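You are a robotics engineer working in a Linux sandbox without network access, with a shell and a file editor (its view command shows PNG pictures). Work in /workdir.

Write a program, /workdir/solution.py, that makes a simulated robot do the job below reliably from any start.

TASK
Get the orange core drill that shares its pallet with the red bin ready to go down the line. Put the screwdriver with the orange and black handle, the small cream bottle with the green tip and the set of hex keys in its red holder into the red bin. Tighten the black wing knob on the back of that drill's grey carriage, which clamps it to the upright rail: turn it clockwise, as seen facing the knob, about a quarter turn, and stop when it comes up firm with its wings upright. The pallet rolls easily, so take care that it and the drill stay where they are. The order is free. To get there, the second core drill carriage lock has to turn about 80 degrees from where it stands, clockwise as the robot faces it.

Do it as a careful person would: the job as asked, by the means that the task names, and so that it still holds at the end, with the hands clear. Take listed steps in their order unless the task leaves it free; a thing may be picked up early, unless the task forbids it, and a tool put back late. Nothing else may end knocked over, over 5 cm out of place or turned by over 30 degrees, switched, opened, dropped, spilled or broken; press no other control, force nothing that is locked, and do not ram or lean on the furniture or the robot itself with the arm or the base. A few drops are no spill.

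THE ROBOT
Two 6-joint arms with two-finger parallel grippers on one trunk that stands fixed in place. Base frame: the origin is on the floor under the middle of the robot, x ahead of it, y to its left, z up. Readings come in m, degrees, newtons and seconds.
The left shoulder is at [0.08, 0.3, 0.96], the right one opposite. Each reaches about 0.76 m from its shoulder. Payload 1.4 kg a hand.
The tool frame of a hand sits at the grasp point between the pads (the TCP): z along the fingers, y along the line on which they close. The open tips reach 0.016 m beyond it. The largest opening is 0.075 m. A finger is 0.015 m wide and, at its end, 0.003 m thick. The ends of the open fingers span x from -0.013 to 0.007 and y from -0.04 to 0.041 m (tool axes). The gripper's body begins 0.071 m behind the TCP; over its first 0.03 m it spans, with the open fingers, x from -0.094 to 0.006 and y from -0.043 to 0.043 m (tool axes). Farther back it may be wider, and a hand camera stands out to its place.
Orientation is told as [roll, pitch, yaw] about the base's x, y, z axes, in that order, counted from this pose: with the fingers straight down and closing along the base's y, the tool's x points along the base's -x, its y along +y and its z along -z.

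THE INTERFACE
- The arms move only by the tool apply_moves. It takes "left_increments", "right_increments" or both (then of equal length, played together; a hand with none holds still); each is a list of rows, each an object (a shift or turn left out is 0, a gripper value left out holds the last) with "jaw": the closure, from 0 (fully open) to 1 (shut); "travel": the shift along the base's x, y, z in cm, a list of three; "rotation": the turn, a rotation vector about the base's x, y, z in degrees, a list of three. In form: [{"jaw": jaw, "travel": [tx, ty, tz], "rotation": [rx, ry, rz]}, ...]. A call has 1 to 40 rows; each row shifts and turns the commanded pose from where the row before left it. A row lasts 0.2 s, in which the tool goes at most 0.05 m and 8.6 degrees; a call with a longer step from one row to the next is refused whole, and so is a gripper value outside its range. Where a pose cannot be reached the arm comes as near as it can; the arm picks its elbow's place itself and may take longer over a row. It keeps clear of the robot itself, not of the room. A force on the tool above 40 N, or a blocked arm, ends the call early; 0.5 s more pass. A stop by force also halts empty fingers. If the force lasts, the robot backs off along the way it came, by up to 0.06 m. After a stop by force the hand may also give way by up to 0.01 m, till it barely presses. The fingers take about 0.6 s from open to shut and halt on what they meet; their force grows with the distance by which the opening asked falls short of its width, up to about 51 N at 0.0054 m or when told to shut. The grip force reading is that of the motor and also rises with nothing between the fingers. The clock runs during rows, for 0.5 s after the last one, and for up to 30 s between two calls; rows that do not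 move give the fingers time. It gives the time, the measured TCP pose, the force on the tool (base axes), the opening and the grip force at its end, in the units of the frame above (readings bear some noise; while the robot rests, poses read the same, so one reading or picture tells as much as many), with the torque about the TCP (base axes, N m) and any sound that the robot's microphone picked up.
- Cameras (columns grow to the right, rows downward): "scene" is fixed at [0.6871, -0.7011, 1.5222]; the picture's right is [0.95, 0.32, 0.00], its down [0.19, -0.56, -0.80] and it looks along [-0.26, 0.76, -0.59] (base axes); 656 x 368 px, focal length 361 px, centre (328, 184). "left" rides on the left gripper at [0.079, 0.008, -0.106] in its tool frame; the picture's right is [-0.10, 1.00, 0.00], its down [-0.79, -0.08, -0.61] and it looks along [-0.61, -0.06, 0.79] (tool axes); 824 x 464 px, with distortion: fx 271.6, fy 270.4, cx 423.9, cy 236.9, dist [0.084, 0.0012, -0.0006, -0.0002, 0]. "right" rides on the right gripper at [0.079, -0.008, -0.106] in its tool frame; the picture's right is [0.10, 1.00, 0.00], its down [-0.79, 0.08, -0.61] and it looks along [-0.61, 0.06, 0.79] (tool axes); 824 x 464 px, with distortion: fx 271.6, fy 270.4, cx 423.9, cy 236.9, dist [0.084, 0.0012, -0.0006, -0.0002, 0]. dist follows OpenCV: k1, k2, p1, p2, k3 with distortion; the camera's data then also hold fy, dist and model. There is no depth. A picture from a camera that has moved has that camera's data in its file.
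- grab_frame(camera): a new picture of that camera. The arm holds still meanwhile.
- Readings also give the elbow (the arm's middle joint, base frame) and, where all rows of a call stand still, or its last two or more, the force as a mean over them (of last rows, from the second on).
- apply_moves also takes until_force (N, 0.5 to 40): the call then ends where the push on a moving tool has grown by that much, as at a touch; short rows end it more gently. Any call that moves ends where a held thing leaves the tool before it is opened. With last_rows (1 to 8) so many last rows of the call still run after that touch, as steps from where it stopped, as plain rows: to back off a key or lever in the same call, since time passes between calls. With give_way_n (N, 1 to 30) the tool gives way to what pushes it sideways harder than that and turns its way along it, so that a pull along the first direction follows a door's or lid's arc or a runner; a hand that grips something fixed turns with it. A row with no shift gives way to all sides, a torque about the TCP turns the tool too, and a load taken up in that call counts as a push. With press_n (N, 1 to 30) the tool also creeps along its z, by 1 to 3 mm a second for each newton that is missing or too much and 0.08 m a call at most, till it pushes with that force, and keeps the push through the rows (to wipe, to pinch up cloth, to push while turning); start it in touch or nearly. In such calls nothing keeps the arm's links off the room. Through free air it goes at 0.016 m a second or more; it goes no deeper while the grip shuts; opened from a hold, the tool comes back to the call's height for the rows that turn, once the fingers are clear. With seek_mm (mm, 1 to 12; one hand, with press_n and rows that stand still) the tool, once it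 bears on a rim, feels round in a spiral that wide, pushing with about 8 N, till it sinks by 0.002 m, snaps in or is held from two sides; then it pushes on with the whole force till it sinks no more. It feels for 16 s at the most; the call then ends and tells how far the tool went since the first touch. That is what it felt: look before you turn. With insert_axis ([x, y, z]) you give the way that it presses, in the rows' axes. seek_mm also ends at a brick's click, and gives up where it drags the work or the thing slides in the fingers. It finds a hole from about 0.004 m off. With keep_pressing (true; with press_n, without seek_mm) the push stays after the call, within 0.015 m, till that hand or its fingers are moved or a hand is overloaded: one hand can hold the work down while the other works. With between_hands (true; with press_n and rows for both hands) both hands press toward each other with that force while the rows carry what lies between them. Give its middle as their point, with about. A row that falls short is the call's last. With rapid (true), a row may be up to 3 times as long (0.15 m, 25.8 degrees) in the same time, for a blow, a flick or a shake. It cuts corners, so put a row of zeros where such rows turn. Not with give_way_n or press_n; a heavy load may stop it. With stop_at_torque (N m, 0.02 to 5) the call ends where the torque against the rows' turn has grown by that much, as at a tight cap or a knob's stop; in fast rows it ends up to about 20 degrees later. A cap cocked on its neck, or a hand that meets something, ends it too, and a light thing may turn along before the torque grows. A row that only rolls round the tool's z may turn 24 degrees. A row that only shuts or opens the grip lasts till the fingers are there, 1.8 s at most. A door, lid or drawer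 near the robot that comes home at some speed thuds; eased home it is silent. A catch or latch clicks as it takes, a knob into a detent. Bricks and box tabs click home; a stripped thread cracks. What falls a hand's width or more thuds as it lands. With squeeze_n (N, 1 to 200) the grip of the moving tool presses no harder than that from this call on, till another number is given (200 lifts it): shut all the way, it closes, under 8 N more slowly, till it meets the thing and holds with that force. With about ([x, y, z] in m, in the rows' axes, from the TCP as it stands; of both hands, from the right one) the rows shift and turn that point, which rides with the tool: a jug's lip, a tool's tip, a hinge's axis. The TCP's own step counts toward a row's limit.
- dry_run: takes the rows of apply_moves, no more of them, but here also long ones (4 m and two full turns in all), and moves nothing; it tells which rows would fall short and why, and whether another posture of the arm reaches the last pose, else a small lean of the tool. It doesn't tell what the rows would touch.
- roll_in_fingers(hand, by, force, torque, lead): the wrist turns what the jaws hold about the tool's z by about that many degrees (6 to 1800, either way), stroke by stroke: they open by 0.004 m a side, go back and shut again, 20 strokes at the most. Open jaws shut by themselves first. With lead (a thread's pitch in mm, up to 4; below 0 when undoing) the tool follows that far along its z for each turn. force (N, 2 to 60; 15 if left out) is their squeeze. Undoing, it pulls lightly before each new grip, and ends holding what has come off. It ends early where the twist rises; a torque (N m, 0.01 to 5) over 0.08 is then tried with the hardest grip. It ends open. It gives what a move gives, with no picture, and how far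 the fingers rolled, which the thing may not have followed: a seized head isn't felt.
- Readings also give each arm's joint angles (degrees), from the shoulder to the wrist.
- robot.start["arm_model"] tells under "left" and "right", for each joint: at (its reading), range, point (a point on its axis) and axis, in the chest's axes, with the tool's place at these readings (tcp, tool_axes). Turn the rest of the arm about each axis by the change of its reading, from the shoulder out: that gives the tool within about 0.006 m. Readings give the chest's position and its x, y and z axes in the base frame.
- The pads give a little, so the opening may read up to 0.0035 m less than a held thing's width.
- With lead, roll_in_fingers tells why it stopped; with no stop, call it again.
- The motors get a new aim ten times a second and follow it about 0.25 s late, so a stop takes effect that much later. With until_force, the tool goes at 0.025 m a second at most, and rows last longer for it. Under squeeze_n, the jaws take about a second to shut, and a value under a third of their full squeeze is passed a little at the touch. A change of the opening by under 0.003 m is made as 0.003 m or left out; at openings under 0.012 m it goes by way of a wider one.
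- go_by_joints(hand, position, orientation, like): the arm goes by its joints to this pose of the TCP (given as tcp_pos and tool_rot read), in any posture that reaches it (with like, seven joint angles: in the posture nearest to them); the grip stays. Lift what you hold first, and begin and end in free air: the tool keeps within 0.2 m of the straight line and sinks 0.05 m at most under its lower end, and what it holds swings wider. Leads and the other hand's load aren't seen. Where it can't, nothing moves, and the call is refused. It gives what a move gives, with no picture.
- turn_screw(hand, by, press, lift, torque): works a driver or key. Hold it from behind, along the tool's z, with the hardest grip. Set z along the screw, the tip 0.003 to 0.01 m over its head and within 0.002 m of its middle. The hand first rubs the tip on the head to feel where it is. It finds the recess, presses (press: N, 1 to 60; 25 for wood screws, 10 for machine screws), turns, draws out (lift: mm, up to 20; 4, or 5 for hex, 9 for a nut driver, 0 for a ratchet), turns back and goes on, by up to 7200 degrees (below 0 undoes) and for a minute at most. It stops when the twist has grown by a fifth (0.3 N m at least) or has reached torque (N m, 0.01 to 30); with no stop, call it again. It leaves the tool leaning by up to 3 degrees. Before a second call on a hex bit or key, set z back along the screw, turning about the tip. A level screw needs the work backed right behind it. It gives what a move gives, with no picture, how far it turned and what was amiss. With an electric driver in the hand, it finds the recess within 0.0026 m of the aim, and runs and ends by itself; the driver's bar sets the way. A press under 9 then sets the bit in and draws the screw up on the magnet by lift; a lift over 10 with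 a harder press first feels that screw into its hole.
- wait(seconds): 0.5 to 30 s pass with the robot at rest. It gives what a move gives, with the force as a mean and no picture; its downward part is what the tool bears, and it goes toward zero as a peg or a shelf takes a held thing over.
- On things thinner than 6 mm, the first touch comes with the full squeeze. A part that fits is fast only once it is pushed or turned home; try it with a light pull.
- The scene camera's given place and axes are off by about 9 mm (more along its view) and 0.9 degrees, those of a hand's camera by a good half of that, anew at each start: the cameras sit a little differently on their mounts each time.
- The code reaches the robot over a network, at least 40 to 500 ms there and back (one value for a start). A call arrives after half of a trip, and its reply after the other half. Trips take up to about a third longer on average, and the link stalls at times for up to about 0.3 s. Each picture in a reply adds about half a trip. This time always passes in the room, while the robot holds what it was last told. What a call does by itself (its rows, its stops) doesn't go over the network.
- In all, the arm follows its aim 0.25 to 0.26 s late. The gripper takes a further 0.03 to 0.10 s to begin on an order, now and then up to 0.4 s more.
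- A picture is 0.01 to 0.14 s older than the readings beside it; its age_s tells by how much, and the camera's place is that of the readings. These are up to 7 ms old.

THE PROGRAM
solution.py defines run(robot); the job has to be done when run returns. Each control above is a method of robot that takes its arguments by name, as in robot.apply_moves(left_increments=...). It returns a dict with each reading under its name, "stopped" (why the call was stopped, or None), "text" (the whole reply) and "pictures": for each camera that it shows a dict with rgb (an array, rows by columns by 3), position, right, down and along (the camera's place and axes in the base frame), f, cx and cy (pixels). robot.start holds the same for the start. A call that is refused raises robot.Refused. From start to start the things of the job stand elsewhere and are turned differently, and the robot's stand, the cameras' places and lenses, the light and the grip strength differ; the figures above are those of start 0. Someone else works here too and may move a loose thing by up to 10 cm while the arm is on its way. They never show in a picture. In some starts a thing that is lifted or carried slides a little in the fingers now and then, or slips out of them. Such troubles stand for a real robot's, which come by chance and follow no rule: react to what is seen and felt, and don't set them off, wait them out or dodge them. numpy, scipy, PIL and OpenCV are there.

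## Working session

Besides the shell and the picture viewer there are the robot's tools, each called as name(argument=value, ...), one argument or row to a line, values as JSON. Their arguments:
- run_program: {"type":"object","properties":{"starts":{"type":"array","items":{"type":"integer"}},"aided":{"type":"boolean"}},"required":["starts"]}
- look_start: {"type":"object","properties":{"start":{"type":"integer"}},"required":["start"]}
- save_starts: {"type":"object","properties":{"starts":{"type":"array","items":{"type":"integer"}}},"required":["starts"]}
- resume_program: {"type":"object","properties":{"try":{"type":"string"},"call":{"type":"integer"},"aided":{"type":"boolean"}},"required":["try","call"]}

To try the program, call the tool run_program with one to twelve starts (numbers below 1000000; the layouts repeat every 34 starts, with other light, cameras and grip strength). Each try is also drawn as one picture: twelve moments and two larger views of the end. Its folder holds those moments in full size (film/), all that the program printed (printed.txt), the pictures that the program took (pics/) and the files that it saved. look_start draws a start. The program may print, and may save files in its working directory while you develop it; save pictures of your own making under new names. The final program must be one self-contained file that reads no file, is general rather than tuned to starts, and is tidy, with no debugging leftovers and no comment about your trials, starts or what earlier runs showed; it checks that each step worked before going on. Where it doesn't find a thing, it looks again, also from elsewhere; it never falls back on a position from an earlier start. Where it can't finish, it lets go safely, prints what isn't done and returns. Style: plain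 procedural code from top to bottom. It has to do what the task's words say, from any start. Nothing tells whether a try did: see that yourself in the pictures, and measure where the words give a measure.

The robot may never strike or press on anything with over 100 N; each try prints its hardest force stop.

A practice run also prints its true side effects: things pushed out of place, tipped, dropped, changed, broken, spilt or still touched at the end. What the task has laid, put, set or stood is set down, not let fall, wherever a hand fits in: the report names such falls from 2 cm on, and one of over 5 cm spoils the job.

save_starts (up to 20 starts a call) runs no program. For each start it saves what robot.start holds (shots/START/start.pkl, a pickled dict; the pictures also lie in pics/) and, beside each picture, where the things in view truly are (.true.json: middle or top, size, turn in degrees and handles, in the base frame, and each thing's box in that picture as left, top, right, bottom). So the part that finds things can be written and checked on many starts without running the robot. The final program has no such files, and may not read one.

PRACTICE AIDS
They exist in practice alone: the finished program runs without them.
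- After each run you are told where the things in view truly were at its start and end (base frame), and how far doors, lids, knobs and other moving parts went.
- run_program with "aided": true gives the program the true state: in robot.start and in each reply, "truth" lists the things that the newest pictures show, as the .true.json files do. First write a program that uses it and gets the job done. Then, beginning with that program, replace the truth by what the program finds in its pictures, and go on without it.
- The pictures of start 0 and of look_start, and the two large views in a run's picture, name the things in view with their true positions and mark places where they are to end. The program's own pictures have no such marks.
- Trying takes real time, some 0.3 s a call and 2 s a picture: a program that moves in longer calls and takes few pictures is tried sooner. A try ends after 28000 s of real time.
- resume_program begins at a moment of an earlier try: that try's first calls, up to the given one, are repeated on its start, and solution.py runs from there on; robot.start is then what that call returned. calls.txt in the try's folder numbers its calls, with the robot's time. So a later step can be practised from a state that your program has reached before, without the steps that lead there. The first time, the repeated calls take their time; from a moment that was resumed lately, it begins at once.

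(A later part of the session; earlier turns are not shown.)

View /workdir/out/a.png

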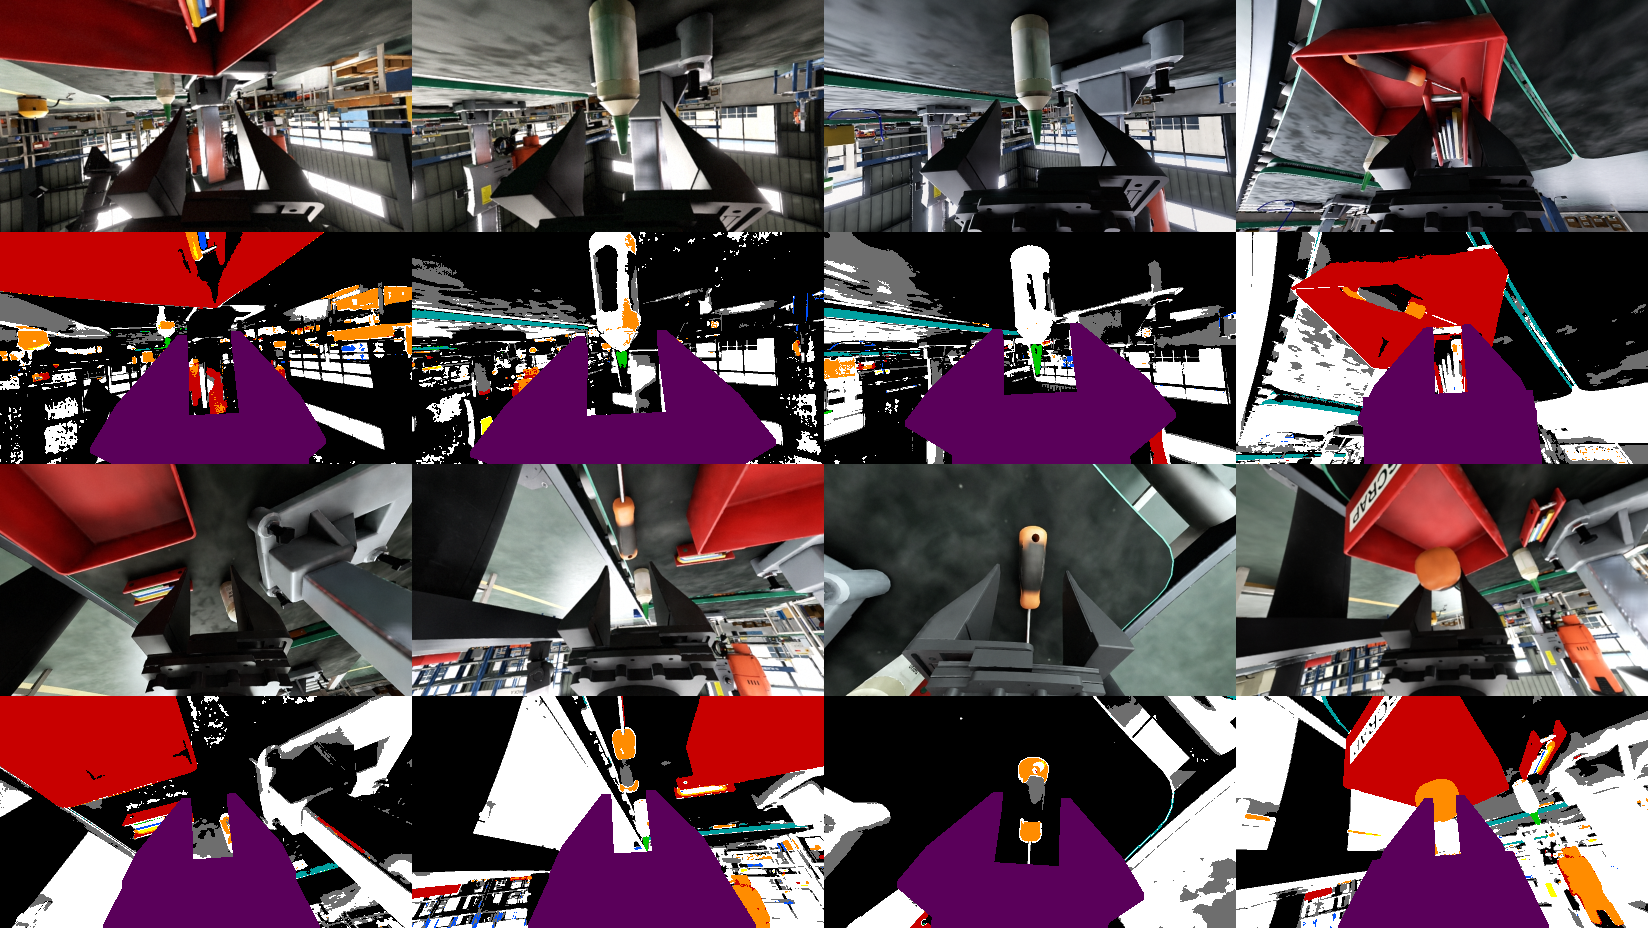

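```bash
cd /workdir; ls; wc -l src/*.py; cat src/10_geometry.py src/20_things.py
```

```text
dev
old
out
pics
runs
shots
solution.py
src
start0
  163 src/10_geometry.py
  170 src/20_things.py
  179 src/30_pictures.py
  183 src/35_finding.py
  316 src/40_planning.py
  188 src/50_moving.py
  289 src/60_job.py
 1488 total
"""Puts the screwdriver, the hex keys and the bottle into the red bin, and tightens the wing knob.

The arms' readings are some degrees off, so the program first calibrates them by matching the
texture of the pallet's mat between its pictures. Things are found by fitting painted shapes to
those pictures. Each thing is then gripped, carried and set down, by way of a second place on the
pallet where one hand can't do it all. Lengths are in m and angles in radians; a pose is a 4 x 4
matrix, and most functions take a stack of poses as well as a single one.
"""
from collections import Counter
from contextlib import suppress
from functools import cache
from types import SimpleNamespace

import cv2
import numpy as np
from numpy.linalg import inv, norm
from scipy.spatial.transform import Rotation

X, Y, Z = np.eye(3)
DEG = np.pi / 180
rng = np.random.default_rng(0)


# ---------------------------------------------------------------- poses

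def turn(vector):
    """The rotation matrix of a rotation vector."""
    vector = np.array(vector, float)
    return Rotation.from_rotvec(vector.reshape(-1, 3)).as_matrix().reshape(vector.shape + (3,))


def about(axis, angle):
    return turn(np.multiply.outer(angle, axis))


def frame(position=(0, 0, 0), axes=np.eye(3)):
    position = np.asarray(position, float)
    pose = np.zeros(np.broadcast_shapes(position.shape[:-1], axes.shape[:-2]) + (4, 4))
    pose[..., :3, :3], pose[..., :3, 3], pose[..., 3, 3] = axes, position, 1
    return pose


def nudged(pose, step):
    """The pose shifted by step[:3] and turned about its own origin by step[3:]."""
    return frame(pose[..., :3, 3] + step[..., :3], turn(step[..., 3:]) @ pose[..., :3, :3])


def difference(new, old):
    """The step that nudges old onto new."""
    axes = new[..., :3, :3] @ old[..., :3, :3].swapaxes(-1, -2)
    spin = Rotation.from_matrix(axes.reshape(-1, 3, 3)).as_rotvec().reshape(axes.shape[:-1])
    return np.concatenate([new[..., :3, 3] - old[..., :3, 3], spin], -1)


def placed(pose, points):
    """Points of the pose's own frame, in the frame around it."""
    return points @ pose[..., :3, :3].swapaxes(-1, -2) + pose[..., None, :3, 3]


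def unit(vector):
    return vector / np.maximum(norm(vector, axis=-1, keepdims=True), 1e-9)


def swing(old, new):
    """The shortest turn that takes the direction old to new."""
    angle = np.arccos(np.clip((unit(old) * unit(new)).sum(-1, keepdims=True), -1, 1))
    return turn(unit(np.cross(old, new)) * angle)


def hand_axes(heading, tilt, roll=0.0):
    """The tool's axes with the fingers tilted from straight down toward a heading."""
    return about(Z, heading) @ about(Y, np.pi - tilt) @ about(Z, roll)


# ---------------------------------------------------------------- the arms

HANDS = {"left": 1, "right": -1}
SHOULDER, UPPER_ARM, WRIST = 0.02, 0.264, 0.074
FOREARM = np.array([-0.06, 0, 0.245])
WRIST_TO_TCP = np.array([0.044, 0, 0.1663])
STRAIGHT_ELBOW = np.arctan2(-FOREARM[0], FOREARM[2])
LOWEST = np.array([-148, -88, 26, -88, -88, -118]) * DEG
HIGHEST = np.array([148, 118, 175, 88, 88, 118]) * DEG
FULL_OPENING = 0.075
PARKED = (25, 10, 105, 45, 0, 0)

# What may be amiss with an arm: six joint offsets, then the shift and turn of its camera's
# mount and of its base. These are their usual sizes, and that of the play in each picture.
FLAW_SIZE = np.r_[np.array([0.5, 0.8, 0.5, 2.3, 2.0, 2.3]) * DEG,
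                  [0.005] * 3, [0.5 * DEG] * 3, [0.006] * 3, [0.8 * DEG] * 3]
PLAY_SIZE = 0.12 * DEG
NO_FLAWS = np.zeros(18)


def mirrored(hand, degrees):
    """Joint angles given in degrees for the left arm, for either arm."""
    return np.array(degrees) * DEG * np.where([1, 0, 0, 0, 1, 1], HANDS[hand], 1)


def arm_base(hand, flaws):
    middle = np.array([0.5, 0, 0.75])
    return nudged(frame(middle), flaws[..., 12:]) @ frame([0.06, 0.3 * HANDS[hand], 0.96] - middle)


def arm_frames(hand, flaws, joints):
    """The poses of the elbow, the wrist and the tool at these joint readings."""
    a = np.moveaxis(joints + flaws[..., :6], -1, 0)
    shoulder = (arm_base(hand, flaws) @ frame(axes=about(Z, a[0]))
                @ frame(SHOULDER * X, about(Y, a[1])))
    elbow = shoulder @ frame(UPPER_ARM * Z, about(Y, a[2]))
    wrist = elbow @ frame(FOREARM, about(Y, a[3]))
    tool = wrist @ frame(WRIST * Z, about(X, a[4]) @ about(Z, a[5])) @ frame(WRIST_TO_TCP)
    return elbow, wrist, tool


def tool_pose(hand, flaws, joints):
    return arm_frames(hand, flaws, joints)[2]


def joints_for(hand, flaws, tool):
    """The joint readings that put the tool there, or as near as a nearly straight elbow gets it."""
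    hub = inv(arm_base(hand, flaws)) @ tool @ frame(-WRIST_TO_TCP)
    x, y, z = np.moveaxis(hub[..., :3, 3], -1, 0)
    heading = np.arctan2(y, x)
    axes = about(Z, -heading) @ hub[..., :3, :3]
    pitch = np.arctan2(axes[..., 0, 2], axes[..., 2, 2]) % (2 * np.pi)
    sideways = np.arcsin(np.clip(-axes[..., 1, 2], -1, 1))
    roll = np.arctan2(axes[..., 1, 0], axes[..., 1, 1])
    out, up = np.hypot(x, y) - SHOULDER - WRIST * np.sin(pitch), z - WRIST * np.cos(pitch)
    fore = norm(FOREARM)
    bend = np.arccos(np.clip((out**2 + up**2 - UPPER_ARM**2 - fore**2) / (2 * UPPER_ARM * fore), -1, 0.984))
    lift = np.arctan2(out, up) - np.arctan2(fore * np.sin(bend), UPPER_ARM + fore * np.cos(bend))
    elbow = bend + STRAIGHT_ELBOW
    return np.stack([heading, lift, elbow, pitch - lift - elbow, sideways, roll], -1) - flaws[:6]


# One finger's edges as seen from its pad, and balls (x, y, z, radius) that cover the rest.
FINGER = np.array([[x, y, z] for z, back, thick in (
    (16, -9, 3), (8, -14, 4), (0, -20, 5.5), (-8, -25, 7), (-16, -32, 9.5), (-25, -40, 13), (-34, -49, 17),
    (-43, -58, 21), (-52, -68, 24), (-62, -78, 24), (-71, -88, 24))
    for x, y in ((6, 0), (6, thick), (back / 2, thick * 0.8), (back, 2))]) / 1000
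PALM = np.array([[x, y, -0.081, 0.02] for x in (-0.076, -0.044, -0.012) for y in (-0.028, 0, 0.028)]
                + [[-0.044, 0, z, 0.036] for z in (-0.115, -0.14, -0.17)]
                + [[x, 0, -0.122, 0.009] for x in (0.0, 0.018, 0.036, 0.054, 0.07)]
                + [[0.088, 0, -0.117, 0.022]])
WRIST_BALLS = np.array([[0, 0, 0, 0.048], [-0.03, 0, 0.035, 0.035], [-0.065, 0, 0.07, 0.042]])
FOREARM_BALLS = np.array([[0, 0, 0, 0.055]] + [[-0.06, 0, z, 0.04] for z in (0.06, 0.12, 0.18)])
ARM_RADII = np.r_[np.zeros(2 * len(FINGER)), PALM[:, 3], WRIST_BALLS[:, 3], FOREARM_BALLS[:, 3]]


def finger_points(opening):
    """Both fingers' edges in the tool's frame."""
    finger = FINGER + np.multiply.outer(np.asarray(opening) / 2, Y)[..., None, :]
    return np.concatenate([finger, finger * [1, -1, 1]], -2)


def arm_points(hand, flaws, joints, opening):
    """The middles of the balls of ARM_RADII."""
    elbow, wrist, tool = arm_frames(hand, flaws, joints)
    return np.concatenate([placed(tool, finger_points(opening)), placed(tool, PALM[:, :3]),
                           placed(wrist, WRIST_BALLS[:, :3]), placed(elbow, FOREARM_BALLS[:, :3])], -2)


# ---------------------------------------------------------------- the things

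MAT_Z = 0.72
BIN_SIZE = np.array([0.2, 0.14, 0.07])
BIN_WALL = 0.003
BIN_ROOM = BIN_SIZE[:2] / 2 - BIN_WALL
KNOB_HEIGHT = 0.374
TO_PUT_AWAY = ("screwdriver", "hex keys", "bottle")

# What a pixel can look like, and how much better than the bare mat each paint (a row) explains that.
# The first two paints only hide what is behind them, and tell nothing about where a thing is.
DARK, GREY, PALE, RED, ORANGE, YELLOW, GREEN, TEAL, BLUE, UNSEEN = range(10)
PLAIN, CLUTTER, PLASTIC, KEYS, HANDLE, RUBBER, STEEL, CREAM, NOZZLE, CASTING, BLACK = range(11)
AGREEMENT = np.float32([
    [0.0, 0.0, 0.0, 0.0, 0.0, 0.0, 0.0, 0.0, 0.0, 0],
    [0.0, 0.7, 0.9, 0.2, 0.7, 0.7, 0.2, 0.5, 0.7, 0],
    [-1.0, -0.8, -0.1, 1.0, 0.0, -0.1, -0.3, -0.7, -0.3, 0],
    [-0.6, 0.0, 0.7, -0.3, 0.7, 1.0, 0.8, 0.3, 1.0, 0],
    [-0.8, -0.5, 0.5, -0.2, 1.0, 0.7, -0.2, -0.7, -0.3, 0],
    [0.0, 0.1, 0.0, -0.2, -0.3, -0.3, -0.1, -0.3, -0.3, 0],
    [-0.2, 0.7, 1.0, 0.8, 0.2, 0.0, -0.2, -0.2, 0.0, 0],
    [-1.0, 0.4, 1.0, -0.5, 0.6, 0.6, -0.3, -0.7, -0.3, 0],
    [-0.2, -0.8, -0.5, -0.8, -0.8, -0.5, 1.0, 0.3, -0.8, 0],
    [-0.5, 0.8, 1.0, 0.0, 0.0, 0.0, -0.1, -0.7, 0.3, 0],
    [1.0, -1.0, -1.0, -1.0, -1.0, -1.0, -1.0, -1.0, -1.0, 0]])


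def block(paint, middle, size, is_round=False):
    """A part of a thing, given in mm: a box, or the cylinder along x that fits into it."""
    return SimpleNamespace(paint=paint, middle=np.float32(middle) / 1000, half=np.float32(size) / 2000,
                           is_round=is_round)


def rod(paint, start, end, radius):
    return block(paint, ((start + end) / 2, 0, 0), (end - start, 2 * radius, 2 * radius), True)


# Each thing's long axis is its x. The drill's origin is on the mat under the knob.
# cue: the paint and the colours to seek it by; rests: the ways it can lie; span: where along x to
# grip it; lean: how far a grip may well lean about x; squeeze and weight: in newtons.
LYING, STANDING = np.eye(3), about(Y, -np.pi / 2)
THINGS = {
    "bin": SimpleNamespace(
        parts=[block(PLASTIC, (0, 0, -33.5), (200, 140, 3))]
        + [block(PLASTIC, (98.5 * side, 0, 0), (3, 140, 70)) for side in (-1, 1)]
        + [block(PLASTIC, (0, 68.5 * side, 0), (200, 3, 70)) for side in (-1, 1)],
        cue=(PLASTIC, [RED]), rests=[LYING]),
    "drill": SimpleNamespace(
        parts=[block(CLUTTER, (118, 0, 18), (192, 158, 36)), block(CASTING, (118, 0, 37), (192, 158, 2)),
               block(CLUTTER, (58, 0, 64), (62, 62, 52)), block(CASTING, (58, 0, 185), (46, 50, 190)),
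               block(CLUTTER, (58, 0, 640), (46, 50, 340)), block(CLUTTER, (92, 12, 374), (140, 110, 190)),
               block(CLUTTER, (230, 0, 400), (220, 160, 480))]
        + [block(CLUTTER, (x, y, 57), (22, 22, 38)) for x in (34, 202) for y in (-66, 66)],
        cue=(CASTING, [GREY, PALE]), rests=[LYING]),
    "knob": SimpleNamespace(
        parts=[block(BLACK, (0, 0, 0), (16, 36, 6)), rod(BLACK, 8, 20, 3)], cue=(BLACK, [DARK])),
    "bottle": SimpleNamespace(
        parts=[rod(CREAM, -62.5, 17, 19), rod(CREAM, 17, 22, 15.5), rod(CREAM, 22, 28, 11),
               rod(NOZZLE, 28, 39, 7), rod(NOZZLE, 39, 51, 5.5), rod(NOZZLE, 51, 62.5, 4)],
        cue=(NOZZLE, [GREEN]), rests=[STANDING, LYING], span=(-0.03, 0.008), lean=25 * DEG,
        squeeze=25, weight=0.5),
    "hex keys": SimpleNamespace(
        parts=[block(PLASTIC, (0, 16 * side, 0), (105, 4, 28)) for side in (-1, 1)]
        + [block(KEYS, (-11, -6, 8), (72, 14, 7)), block(KEYS, (-19, 7, 8), (56, 12, 6)),
           block(KEYS, (-41, 0, 2), (14, 26, 15)), block(STEEL, (40, 0, 0), (4, 28, 4)),
           block(PLAIN, (-2, 0, -5), (64, 28, 17))],
        cue=(KEYS, [ORANGE, YELLOW, BLUE, PALE]), rests=about(X, np.arange(4) * np.pi / 2), span=(-0.042, 0.042),
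        lean=9 * DEG, squeeze=40, weight=2.0),
    "screwdriver": SimpleNamespace(
        parts=[rod(HANDLE, -102, -96, 10.5), rod(HANDLE, -96, -81, 15.3), rod(RUBBER, -81, -45, 15.8),
               rod(RUBBER, -45, -25, 14), rod(HANDLE, -25, 1, 13), rod(STEEL, 1, 89, 3), rod(RUBBER, 89, 102, 2.5),
               rod(PLAIN, 102, 109, 2.5)],  # Spare room for the tip, which would stay on a rim that it met.
        cue=(HANDLE, [ORANGE]), rests=[LYING], span=(-0.085, -0.012), lean=25 * DEG,
        squeeze=40, weight=0.8),
}


def surface(name, step):
    """Points about a step apart on a thing's parts, and the paint of each."""
    points, paints = [], []
    for part in THINGS[name].parts:
        x, y, z = (np.linspace(-half, half, int(2 * half / step) + 2) for half in part.half)
        if part.is_round:
            angles = np.linspace(0, 2 * np.pi, 4 * len(y) - 4, endpoint=False)
            rim = part.half[1] * np.c_[np.cos(angles), np.sin(angles)]
        else:
            rim = [(a, b) for a in y for b in z if a in y[[0, -1]] or b in z[[0, -1]]]
        points += [part.middle + (along, *across) for along in x for across in rim]
        paints += [part.paint] * (len(x) * len(rim))
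    return np.array(points), np.array(paints)


OUTLINE = {name: surface(name, 0.014 if name in TO_PUT_AWAY else 0.03)[0] for name in THINGS}


def extent(name, axes):
    """The lowest and highest coordinates of a thing about its origin, turned so."""
    lows, highs = [], []
    for part in THINGS[name].parts:
        reach = np.abs(axes) * part.half
        reach = reach[..., 0] + norm(reach[..., 1:], 2 if part.is_round else 1, axis=-1)
        lows.append(axes @ part.middle - reach)
        highs.append(axes @ part.middle + reach)
    return np.min(lows, 0), np.max(highs, 0)


def underside(name, pose):
    """The height of a thing's lowest point."""
    return pose[..., 2, 3] + extent(name, pose[..., :3, :3])[0][..., 2]


def heading_of(pose):
    return np.arctan2(pose[1, 0], pose[0, 0])


def at_rest(name, pose, rest, floor=MAT_Z):
    """A thing's pose when it rests in one of its ways, under this pose and headed like it."""
    return frame([*pose[:2, 3], floor - extent(name, rest)[0][2]], about(Z, heading_of(pose)) @ rest)


def solids(name, pose):
    return [(pose @ frame(part.middle), part.half, part.is_round) for part in THINGS[name].parts]


def distance(points, boxes):
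    """How far each point is from the nearest solid."""
    flat = np.float32(points.reshape(-1, 3).T)
    nearest = np.ones(flat.shape[1], np.float32)
    for pose, half, is_round in boxes:
        back, half = np.float32(inv(pose)), np.float32(half)
        inside = np.abs(back[:3, :3] @ flat + back[:3, 3:])
        if is_round:
            inside = np.array([inside[0], np.sqrt(inside[1]**2 + inside[2]**2)])
        nearest = np.minimum(nearest, (np.maximum(inside - half[:len(inside), None], 0)**2).sum(0))
    return np.sqrt(nearest).reshape(points.shape[:-1])


def cast(parts, pose, eye, ways, margin=0.0):
    """How far along each ray (a column of ways) the parts are first met, and the paint there."""
    back = np.float32(inv(pose))
    origin = back[..., :3, :3] @ np.float32(eye)[:, None] + back[..., :3, 3:]
    ways = back[..., :3, :3] @ ways + np.float32(1e-9)
    per_metre, across = 1 / ways, (ways[..., 1:, :]**2).sum(-2)
    depth, paint = np.full(across.shape, np.inf, np.float32), np.zeros(across.shape, np.uint8)
    for part in parts:
        start, half, flat = origin - part.middle[:, None], part.half + margin, 1 if part.is_round else 3
        middle = -start[..., :flat, :] * per_metre[..., :flat, :]
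        through = half[:flat, None] * np.abs(per_metre[..., :flat, :])
        enter, leave = (middle - through).max(-2), (middle + through).min(-2)
        if part.is_round:
            middle = -(start[..., 1:, :] * ways[..., 1:, :]).sum(-2) / across
            through = np.sqrt(np.maximum(middle**2 - ((start[..., 1:, :]**2).sum(-2) - half[1]**2) / across, 0))
            enter, leave = np.maximum(enter, middle - through), np.minimum(leave, middle + through)
        first = (enter < leave) & (leave > 0) & (enter < depth)
        depth[first], paint[first] = enter[first], part.paint
    return depth, paint


def over_bin(job, pose):
    """Whether a pose's origin is within the bin's walls, at any height."""
    return bool(np.all(np.abs((inv(job.pose["bin"]) @ pose)[:2, 3]) < BIN_ROOM))


def in_bin(job, name):
    """Whether a thing is known to be down in the bin, and not lying across a wall."""
    if job.lost & {name, "bin"} or name == job.held:
        return False
    points = placed(inv(job.pose["bin"]) @ job.pose[name], OUTLINE[name])
    return bool(over_bin(job, job.pose[name]) and np.all(np.abs(points[:, :2]) < BIN_ROOM + 0.02)
                and points[:, 2].min() < 0.01)
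```

```bash
cd /workdir; cat src/30_pictures.py src/35_finding.py
```

```text
# ---------------------------------------------------------------- pictures and calibration

STRIDE = 2
CELL = 0.002
MAT_GRID = np.stack(np.meshgrid(np.arange(0.3, 1.0, CELL), np.arange(-0.44, 0.4, CELL), MAT_Z,
                                indexing="ij"), -1)[:, :, 0]
PALM_CORNERS = np.array([[x, y, z] for x in (-0.09, 0.006) for y in (-0.045, 0.045) for z in (-0.06, -0.13)])
HUES = ((RED, -20, 11, 0.33, 0.14), (ORANGE, 11, 44, 0.27, 0.25), (YELLOW, 44, 72, 0.3, 0.45),
        (GREEN, 95, 149, 0.42, 0.16), (TEAL, 149, 185, 0.42, 0.2), (BLUE, 195, 240, 0.3, 0.5))


def blur(image, sigma):
    return cv2.GaussianBlur(image, (0, 0), sigma)


def grown(mask, by):
    return cv2.dilate(mask.astype(np.uint8), np.ones((2 * by + 1,) * 2, np.uint8)) > 0


def pixels(view, points):
    """The columns and rows at which points of the camera's frame show."""
    fx, fy, cx, cy, k1, k2, p1, p2 = view.lens
    depth = np.maximum(points[..., 2], 0.001)
    x, y = points[..., 0] / depth, points[..., 1] / depth
    r2 = np.minimum(x * x + y * y, 9)
    stretch = 1 + (k1 + k2 * r2) * r2 + 2 * p1 * y + 2 * p2 * x
    return fx * (x * stretch + p2 * r2) + cx, fy * (y * stretch + p1 * r2) + cy


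@cache
def ray_grid(lens, shape):
    """The directions in the camera's frame of every STRIDE-th pixel, as columns."""
    fx, fy, cx, cy, *distortion = lens
    grid = np.float32(np.mgrid[:shape[0]:STRIDE, :shape[1]:STRIDE][::-1].reshape(2, -1).T)
    flat = cv2.undistortPoints(grid[:, None], np.array([[fx, 0, cx], [0, fy, cy], [0, 0, 1]]), np.array(distortion))
    return np.float32([*flat[:, 0].T, np.ones(len(flat))])


def silhouette(view, pose, points):
    """The pixels covered by a convex body, given by its points and their frame in the camera's."""
    points = placed(pose, points)
    points = points[points[:, 2] > 0.3 * norm(points, axis=1)]
    mask = np.zeros(view.shape, np.uint8)
    if len(points):
        cv2.fillConvexPoly(mask, cv2.convexHull(np.int32(pixels(view, points)).T.copy()), 1)
    return mask > 0


def classify(rgb, mat_colour):
    """Each pixel's colour; greys count by how much brighter or more creamy they are than the mat."""
    hue, saturation, value = cv2.split(cv2.cvtColor(blur(rgb, 0.6), cv2.COLOR_RGB2HSV))
    red, green, blue = cv2.split(blur(rgb, 1.5) * mat_colour.mean() / mat_colour)
    colours = np.digitize(value, 1.4 * mat_colour.max() + np.array([0.06, 0.22])).astype(np.uint8)
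    colours[np.minimum(red, green) - blue > 0.035 * (value + 0.15)] = PALE
    for colour, first, last, least_saturation, least_value in HUES:
        colours[((hue - first) % 360 < last - first) & (saturation > least_saturation)
                & (value > least_value)] = colour
    return colours


def read_camera(picture):
    axes = Rotation.from_matrix(np.transpose([picture["right"], picture["down"], picture["along"]]))
    return frame(picture["position"], axes.as_matrix())


def add_view(job, hand, picture):
    """Keeps a picture: its colours, with the fingers masked, and the pixels that may be bare mat."""
    rgb, mount = np.float32(picture["rgb"]) / 255, job.mount[hand]
    view = SimpleNamespace(
        hand=hand, joints=joints_for(hand, NO_FLAWS, read_camera(picture) @ inv(mount)), play=np.zeros(6),
        lens=tuple(float(value) for value in (*map(picture.get, ("f", "fy", "cx", "cy")), *picture["dist"][:4])),
        shape=rgb.shape[:2], links=[])
    view.camera = camera_pose(job, view, np.r_[job.fit[hand], view.play])
    tool = inv(nudged(mount, job.flaws[hand][6:12]))
    parts = [*np.split(finger_points(job.opening[hand]), 2), PALM_CORNERS]
    fingers = grown(np.any([silhouette(view, tool, part) for part in parts], 0), 6 if job.calibrated else 14)
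    smooth = blur(rgb, 1)
    view.shade = np.log(smooth.mean(2) + 0.04)
    edges = np.hypot(cv2.Sobel(view.shade, -1, 1, 0), cv2.Sobel(view.shade, -1, 0, 1)) / 8
    colourful = np.ptp(smooth, axis=2) > 0.3 * (smooth.max(2) + 0.08)
    view.bare = ~grown(colourful | (edges > 0.09) | (smooth.mean(2) > 0.67) | fingers, 3)
    mat = view.bare & silhouette(view, inv(view.camera), MAT_GRID[50:250:5, ::5].reshape(-1, 3))
    if mat.sum() > 3000:
        job.mat_colour[hand] = np.median(smooth[mat], axis=0) + 0.001
    view.colours = np.where(fingers, UNSEEN, classify(rgb, job.mat_colour[hand]))[::STRIDE, ::STRIDE].ravel()
    view.ways = ray_grid(view.lens, view.shape)
    job.views.append(view)
    return view


def camera_pose(job, view, fit):
    """Where a view's camera was, given its arm's flaws and its own play in units of their sizes."""
    flaws = fit[..., :18] * FLAW_SIZE
    tool = tool_pose(view.hand, flaws, view.joints + fit[..., 18:] * PLAY_SIZE)
    return tool @ nudged(job.mount[view.hand], flaws[..., 6:12])


def mat_texture(view):
    """The mat's mottling as seen from straight above."""
    columns, rows = np.float32(pixels(view, placed(inv(view.camera), MAT_GRID)))
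    steep = unit(MAT_GRID - view.camera[:3, 3])[..., 2] < -0.3
    valid = np.float32((cv2.remap(np.float32(view.bare), columns, rows, cv2.INTER_LINEAR) > 0.99) & steep)
    shade = cv2.remap(view.shade, columns, rows, cv2.INTER_LINEAR) * valid
    fine, coarse = (blur(shade, sigma) / (blur(valid, sigma) + 1e-6) for sigma in (1, 4))
    mottle = (fine - coarse) * valid
    mottle /= np.sqrt(blur(mottle**2, 6) / (blur(valid, 6) + 1e-6) + 0.004**2)
    return SimpleNamespace(mottle=np.clip(mottle, -2.5, 2.5), valid=valid, camera=view.camera)


def match_textures(one, other, reach, half=12):
    """The same spots of the mat in each of two cameras' frames, or None where too few agree."""
    side = 2 * half + 1
    shared = cv2.blur(one.valid * other.valid, (side, side))
    padded = np.pad(other.mottle, reach)
    pairs = []
    for i, j in np.argwhere(shared[half:-half:half, half:-half:half] > 0.6) * half:
        likeness = cv2.matchTemplate(padded[i:i + side + 2 * reach, j:j + side + 2 * reach],
                                     one.mottle[i:i + side, j:j + side], cv2.TM_CCORR)
        peak = np.array(np.unravel_index(likeness.argmax(), likeness.shape))
        if likeness.max() > 0.45 * side**2 * shared[i + half, j + half] and 0 < min(peak) <= max(peak) < 2 * reach:
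            before, after = (likeness[tuple(peak[:, None] + step * np.eye(2, dtype=int))] for step in (-1, 1))
            shift = peak - reach + (after - before) / (4 * likeness.max() - 2 * after - 2 * before + 1e-6)
            pairs.append(np.array([i, j]) + half + [0 * shift, shift])
    if len(pairs) < 10:
        return None
    pairs = np.stack(pairs, 1)
    agree = cv2.findHomography(pairs[0], pairs[1], cv2.RANSAC, 1.0)[1]
    if agree is None or agree.sum() < max(10, 0.3 * len(agree)):
        return None
    spots = MAT_GRID[0, 0] + np.pad(pairs[:, agree[:, 0] > 0] * CELL, ((0, 0), (0, 0), (0, 1)))
    return placed(inv(one.camera), spots[0]), placed(inv(other.camera), spots[1])


def link_view(job, index, reach, most):
    """Ties a view to the earlier ones that share most of the mat with it."""
    view = job.views[index]
    view.texture, view.links = mat_texture(view), []
    shared = [(other.texture.valid * view.texture.valid).sum() for other in job.views[:index]]
    for earlier in np.argsort(shared)[::-1][:most]:
        spots = match_textures(view.texture, job.views[earlier].texture, reach)
        if spots is not None:
            view.links.append((earlier, *spots))


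def on_mat(camera, directions):
    """Where a camera's rays meet the mat, and how that changes as the camera is nudged."""
    way = directions @ camera[:3, :3].T
    way = way * (MAT_Z - camera[2, 3]) / way[:, 2:]
    by_shift = np.eye(2, 3) - (way[:, :2] / way[:, 2:])[:, :, None] * Z
    return camera[:2, 3] + way[:, :2], np.concatenate([by_shift, np.cross(way[:, None], by_shift)], -1)


def calibrate(job, rounds):
    """Fits the arms' flaws and each view's play so that all views agree about the mat."""
    fit = np.concatenate([job.fit[hand] for hand in HANDS] + [view.play for view in job.views])
    slots = [np.r_[np.arange(18) + 18 * list(HANDS).index(view.hand), np.arange(6) + 36 + 6 * i]
             for i, view in enumerate(job.views)]
    for _ in range(rounds):
        cameras = np.array([camera_pose(job, view, fit[slot] + 0.01 * np.eye(25, 24, -1))
                            for view, slot in zip(job.views, slots)])
        slopes = difference(cameras[:, 1:], cameras[:, :1]) / 0.01
        curvature, gradient = np.eye(len(fit)), fit.copy()
        for a, view in enumerate(job.views):
            for b, spots_a, spots_b in view.links:
                (at_a, by_a), (at_b, by_b) = on_mat(cameras[a, 0], spots_a), on_mat(cameras[b, 0], spots_b)
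                error, slope = at_a - at_b, np.concatenate([by_a, -by_b], -1)
                # Errors count relative to the cameras' height, or the fit would shrink the scene.
                slope[:, :, [2, 8]] -= error[:, :, None] / (cameras[[a, b], 0, 2, 3] - MAT_Z).sum()
                size = norm(error, axis=1)
                weighted = slope * (0.15 / (max(0.001, np.median(size))**2 + size**2))[:, None, None]
                chain = np.zeros((12, len(fit)))
                chain[:6, slots[a]], chain[6:, slots[b]] = slopes[a].T, slopes[b].T
                curvature += chain.T @ np.tensordot(weighted, slope, ([0, 1], [0, 1])) @ chain
                gradient += np.tensordot(error, weighted) @ chain
        fit -= np.linalg.solve(curvature, gradient)
    for view, slot in zip(job.views, slots):
        job.fit[view.hand], view.play = fit[slot[:18]], fit[slot[18:]]
        job.flaws[view.hand] = job.fit[view.hand] * FLAW_SIZE + np.pad(view.play * PLAY_SIZE, (0, 12))
        view.camera = camera_pose(job, view, fit[slot])
# ---------------------------------------------------------------- finding things

STIFFNESS = 40.0
GOOD_AGREEMENT = 0.3


def glimpse(job, view, name):
    """A view's rays, each with its colour, and with the depth and agreement of what else it meets.

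    For the knob, dark is whatever is thin and darker than its surroundings.
    """
    eye, ways = view.camera[:3, 3], np.float32(view.camera[:3, :3]) @ view.ways
    colours, depth = view.colours, np.full(len(view.colours), np.inf, np.float32)
    ahead = eye[0] + ways[0] * (eye[2] - MAT_Z) / np.maximum(-ways[2], 1e-6)
    paint = np.where((ways[2] < 0) & (ahead > 0.37) & (ahead < 1.05), PLAIN, CLUTTER)
    if name == "knob":
        away = norm(job.pose["drill"][:3, 3] + KNOB_HEIGHT * Z - eye)
        window = np.ones((int(0.013 * view.lens[0] / max(away, 0.1)) * 2 + 1,) * 2)
        darker = cv2.morphologyEx(view.shade, cv2.MORPH_BLACKHAT, window)[::STRIDE, ::STRIDE].ravel() > 0.45
        colours = np.where(colours == UNSEEN, UNSEEN, np.where(darker, DARK, PALE))
    for other in sorted(job.pose.keys() - job.lost - {name, "knob"}) if name != "knob" else ():
        its_depth, its_paint = cast(THINGS[other].parts, job.pose[other], eye, ways)
        paint, depth = np.where(its_depth < depth, its_paint, paint), np.minimum(depth, its_depth)
    return SimpleNamespace(view=view, eye=eye, ways=ways, colours=colours, depth=depth,
                           explained=np.maximum(AGREEMENT[paint, colours], 0) * (name != "knob"))


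def narrowed(sight, name, pose, margin, count=1500):
    """Some of a sight's rays that pass near a thing, each standing for the same area on it, in mm^2."""
    parts = [part for part in THINGS[name].parts if part.paint > CLUTTER]
    depth = cast(parts, pose, sight.eye, sight.ways, margin)[0] + margin
    near = np.flatnonzero((depth < sight.depth + margin) & (sight.colours != UNSEEN))
    areas = (1000 * STRIDE * np.maximum(depth[near], 0.04) / sight.view.lens[0])**2 / norm(sight.ways[:, near], axis=0)
    chosen = near[np.searchsorted(np.cumsum(areas), np.linspace(0, 0.9999, count) * areas.sum())[:len(near) and count]]
    return SimpleNamespace(eye=sight.eye, ways=sight.ways[:, chosen], colours=sight.colours[chosen],
                           depth=sight.depth[chosen], explained=sight.explained[chosen], unit=areas.sum() / count)


def shown_paint(sight, name, poses):
    depth, paint = cast(THINGS[name].parts, poses, sight.eye, sight.ways)
    return np.where((depth < sight.depth + 0.004) & (paint > CLUTTER), paint, PLAIN)


def support(sights, name, poses):
    """The area that speaks for each pose of a thing, less that which speaks against it."""
    total = np.zeros(poses.shape[:-2])
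    for sight in sights:
        paint = shown_paint(sight, name, poses)
        total += sight.unit * ((AGREEMENT[paint, sight.colours] - sight.explained) * (paint != PLAIN)).sum(-1)
    return total


def judge(sights, name, pose):
    """The area of a thing that should show, its mean agreement, and whether its telling colour is there."""
    cue_paint, cue_colours = THINGS[name].cue
    area, agreement, asked, told = sum((sight.unit * np.array([
        np.isin(paint, (PLAIN, RUBBER), invert=True), AGREEMENT[paint, sight.colours], paint == cue_paint,
        (paint == cue_paint) & np.isin(sight.colours, cue_colours) & (sight.explained < 0.8)]).sum(1)
        for sight in sights for paint in [shown_paint(sight, name, pose)]), np.full(4, 1e-6))
    return SimpleNamespace(area=area, agreement=agreement / area, telling=told > max(60, 0.2 * asked))


def refine(sights, name, pose, nudges, rounds=12, count=60):
    """The best supported pose near this one, by mixing the given likely nudges."""
    def ranked(steps):
        poses = nudged(pose, steps @ nudges)
        sunk = np.maximum(MAT_Z - underside(name, poses), 0) / 0.001
        return steps[np.argsort(STIFFNESS * ((steps**2).sum(1) + sunk**2) - support(sights, name, poses))]
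    mean, spread = np.zeros(len(nudges)), np.eye(len(nudges))
    for _ in range(rounds):
        best = ranked(rng.multivariate_normal(mean, spread, count))[:count // 5]
        spread = 0.3 * spread + 0.7 * (best - mean).T @ (best - mean) / len(best)
        mean = best.mean(0)
    return nudged(pose, ranked(np.array([mean, 0 * mean]))[0] @ nudges)


def freedom(job, name, pose):
    """The ways in which a thing may be off its pose, as rows of likely nudges."""
    shifts, turns = 0.003 * np.array([X, Y]), 2 * DEG * np.array([Z])
    if name == job.held:
        # Between the pads a thing can only slide downward and pivot.
        across = tool_now(job, job.holder)[:3, 1]
        down = unit(across * across[2] - Z)
        shifts, turns = np.array([0.005 * down, 0.001 * np.cross(down, across)]), 2.5 * DEG * across[None]
    elif name == "knob":
        shifts, turns = 0.003 * np.eye(3), 8 * DEG * pose[:3, :1].T
    elif name == "drill":
        turns = turns / 10
    elif name != "bin" and over_bin(job, pose):
        shifts, turns = 0.003 * np.eye(3), 2.5 * DEG * np.eye(3)
    elif pose[2, 0] > 0.7:
        turns = turns[:0]
    return np.vstack([np.pad(shifts, ((0, 0), (0, 3))), np.pad(turns, ((0, 0), (3, 0)))])


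def guesses(job, name, sights, count=4000):
    """Poses at rest on the pallet that put a point of the thing's telling paint on a pixel of its colour."""
    if name == "knob":
        expected = job.pose.get("knob", job.pose["drill"] @ frame(KNOB_HEIGHT * Z))
        return nudged(expected, rng.normal(size=(count, 6)) * [0.012, 0.007, 0.003, 15 * DEG, 0, 0])
    thing, (points, paints) = THINGS[name], surface(name, 0.01)
    marks, poses = points[paints == thing.cue[0]], [np.zeros((0, 4, 4))]
    heights = MAT_Z - extent(name, np.array(thing.rests))[0][:, 2]
    # The right drill is the one on the bin's pallet, and it faces the robot.
    middle, half, swivel = (job.pose["bin"][1, 3], 0.33, 2 * DEG) if name == "drill" else (0, 0.45, np.pi)
    for sight in sights:
        cues = np.flatnonzero(np.isin(sight.colours, thing.cue[1]) & (sight.explained < 0.5) & (sight.ways[2] < 0))
        if len(cues):
            ways = sight.ways[:, rng.choice(cues, 8 * count // len(sights))].T
            rest = rng.integers(len(heights), size=len(ways))
            axes = about(Z, rng.uniform(-swivel, swivel, len(ways))) @ np.array(thing.rests)[rest]
            mark = np.einsum("nij,nj->ni", axes, rng.choice(marks, len(ways)))
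            reach = (heights[rest] + mark[:, 2] - sight.eye[2]) / ways[:, 2]
            places = sight.eye + ways * reach[:, None] - mark
            likely = (reach > 0.03) & (np.abs(places[:, :2] - [0.62, middle]) < [0.3, half]).all(1)
            poses.append(frame(places, axes)[likely][:count // len(sights)])
    return np.concatenate(poses)


def rough_support(sights, name, poses):
    """A quick stand-in for support, from a few points of the thing."""
    points, paints = surface(name, 0.004 if name != "drill" else 0.02)
    few = rng.choice(np.flatnonzero(paints > CLUTTER), 100)
    total = np.zeros(len(poses))
    for sight in sights:
        seen = placed(np.float32(inv(sight.view.camera) @ poses), np.float32(0.95 * points[few]))
        (columns, rows), (height, width) = pixels(sight.view, seen), sight.view.shape
        inside = (columns > 0) & (columns < width - STRIDE) & (rows > 0) & (rows < height - STRIDE)
        ray = (np.int32(rows / STRIDE + 0.5) * (width // STRIDE) + np.int32(columns / STRIDE + 0.5)) * inside
        gains = AGREEMENT[paints[few], sight.colours[ray]] - sight.explained[ray]
        total += (gains * (inside & (seen[..., 2] < sight.depth[ray] + 0.01))).sum(1)
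    return total


def search(job, name, views):
    """Seeks a thing all over the pallet in these views; whether it was found."""
    sights = [glimpse(job, view, name) for view in views]
    poses, found = guesses(job, name, sights), []
    scores = rough_support(sights, name, poses)
    while np.any(scores > 0) and len(found) < 4:
        pose = poses[scores.argmax()]
        scores[(norm(poses[:, :3, 3] - pose[:3, 3], axis=1) < 0.03) & (np.abs(poses[:, :3, 0] @ pose[:3, 0]) > 0.8)] = 0
        for boldness in (4, 1.5):
            near = [narrowed(sight, name, pose, 0.006 * boldness, 3000 // len(sights)) for sight in sights]
            if name in TO_PUT_AWAY:
                turned = np.array([pose] + [at_rest(name, pose, about(Z, half_turn) @ rest)
                                            for rest in THINGS[name].rests for half_turn in (0, np.pi)])
                pose = turned[support(near, name, turned).argmax()]
            pose = refine(near, name, pose, boldness * freedom(job, name, pose), 10)
        verdict = judge(near, name, pose)
        found.append((support(near, name, pose) * (verdict.telling and verdict.agreement > GOOD_AGREEMENT), pose))
    score, pose = max(found, key=lambda pair: pair[0], default=(0, None))
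    if score > 0:
        job.pose[name] = pose
        job.lost.discard(name)
    return score > 0


def follow(job, name, view):
    """Brings a thing's pose up to date with a new view; if it has been moved or is gone, it is lost."""
    pose = job.pose[name]
    near = [narrowed(glimpse(job, view, name), name, pose, 0.025, 2500)]
    area = judge(near, name, pose).area
    if area < 200:
        return
    steady = refine(near, name, pose, freedom(job, name, pose))
    shifted = refine(near, name, steady, 4 * freedom(job, name, pose))
    best = shifted if support(near, name, shifted) > support(near, name, steady) + 120 + 0.04 * area else steady
    verdict = judge(near, name, best)
    fits = verdict.agreement > GOOD_AGREEMENT and verdict.area > area / 2
    doubtful = displacement(name, best, pose) > 0.015 or not (fits or verdict.telling)
    # A thing that is doubted time and again is just hard to see from here.
    if doubtful and area > 500 and name != job.held and job.doubts[name] < 4:
        job.doubts[name] += 1
        job.lost.add(name)
    elif fits:
        job.pose[name] = best


def displacement(name, new, old):
    """How far a thing's ends lie from where they were."""
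    ends = np.outer([end[0] for end in extent(name, np.eye(3))], X)
    return norm(placed(new, ends) - placed(old, ends), axis=1).max()
```

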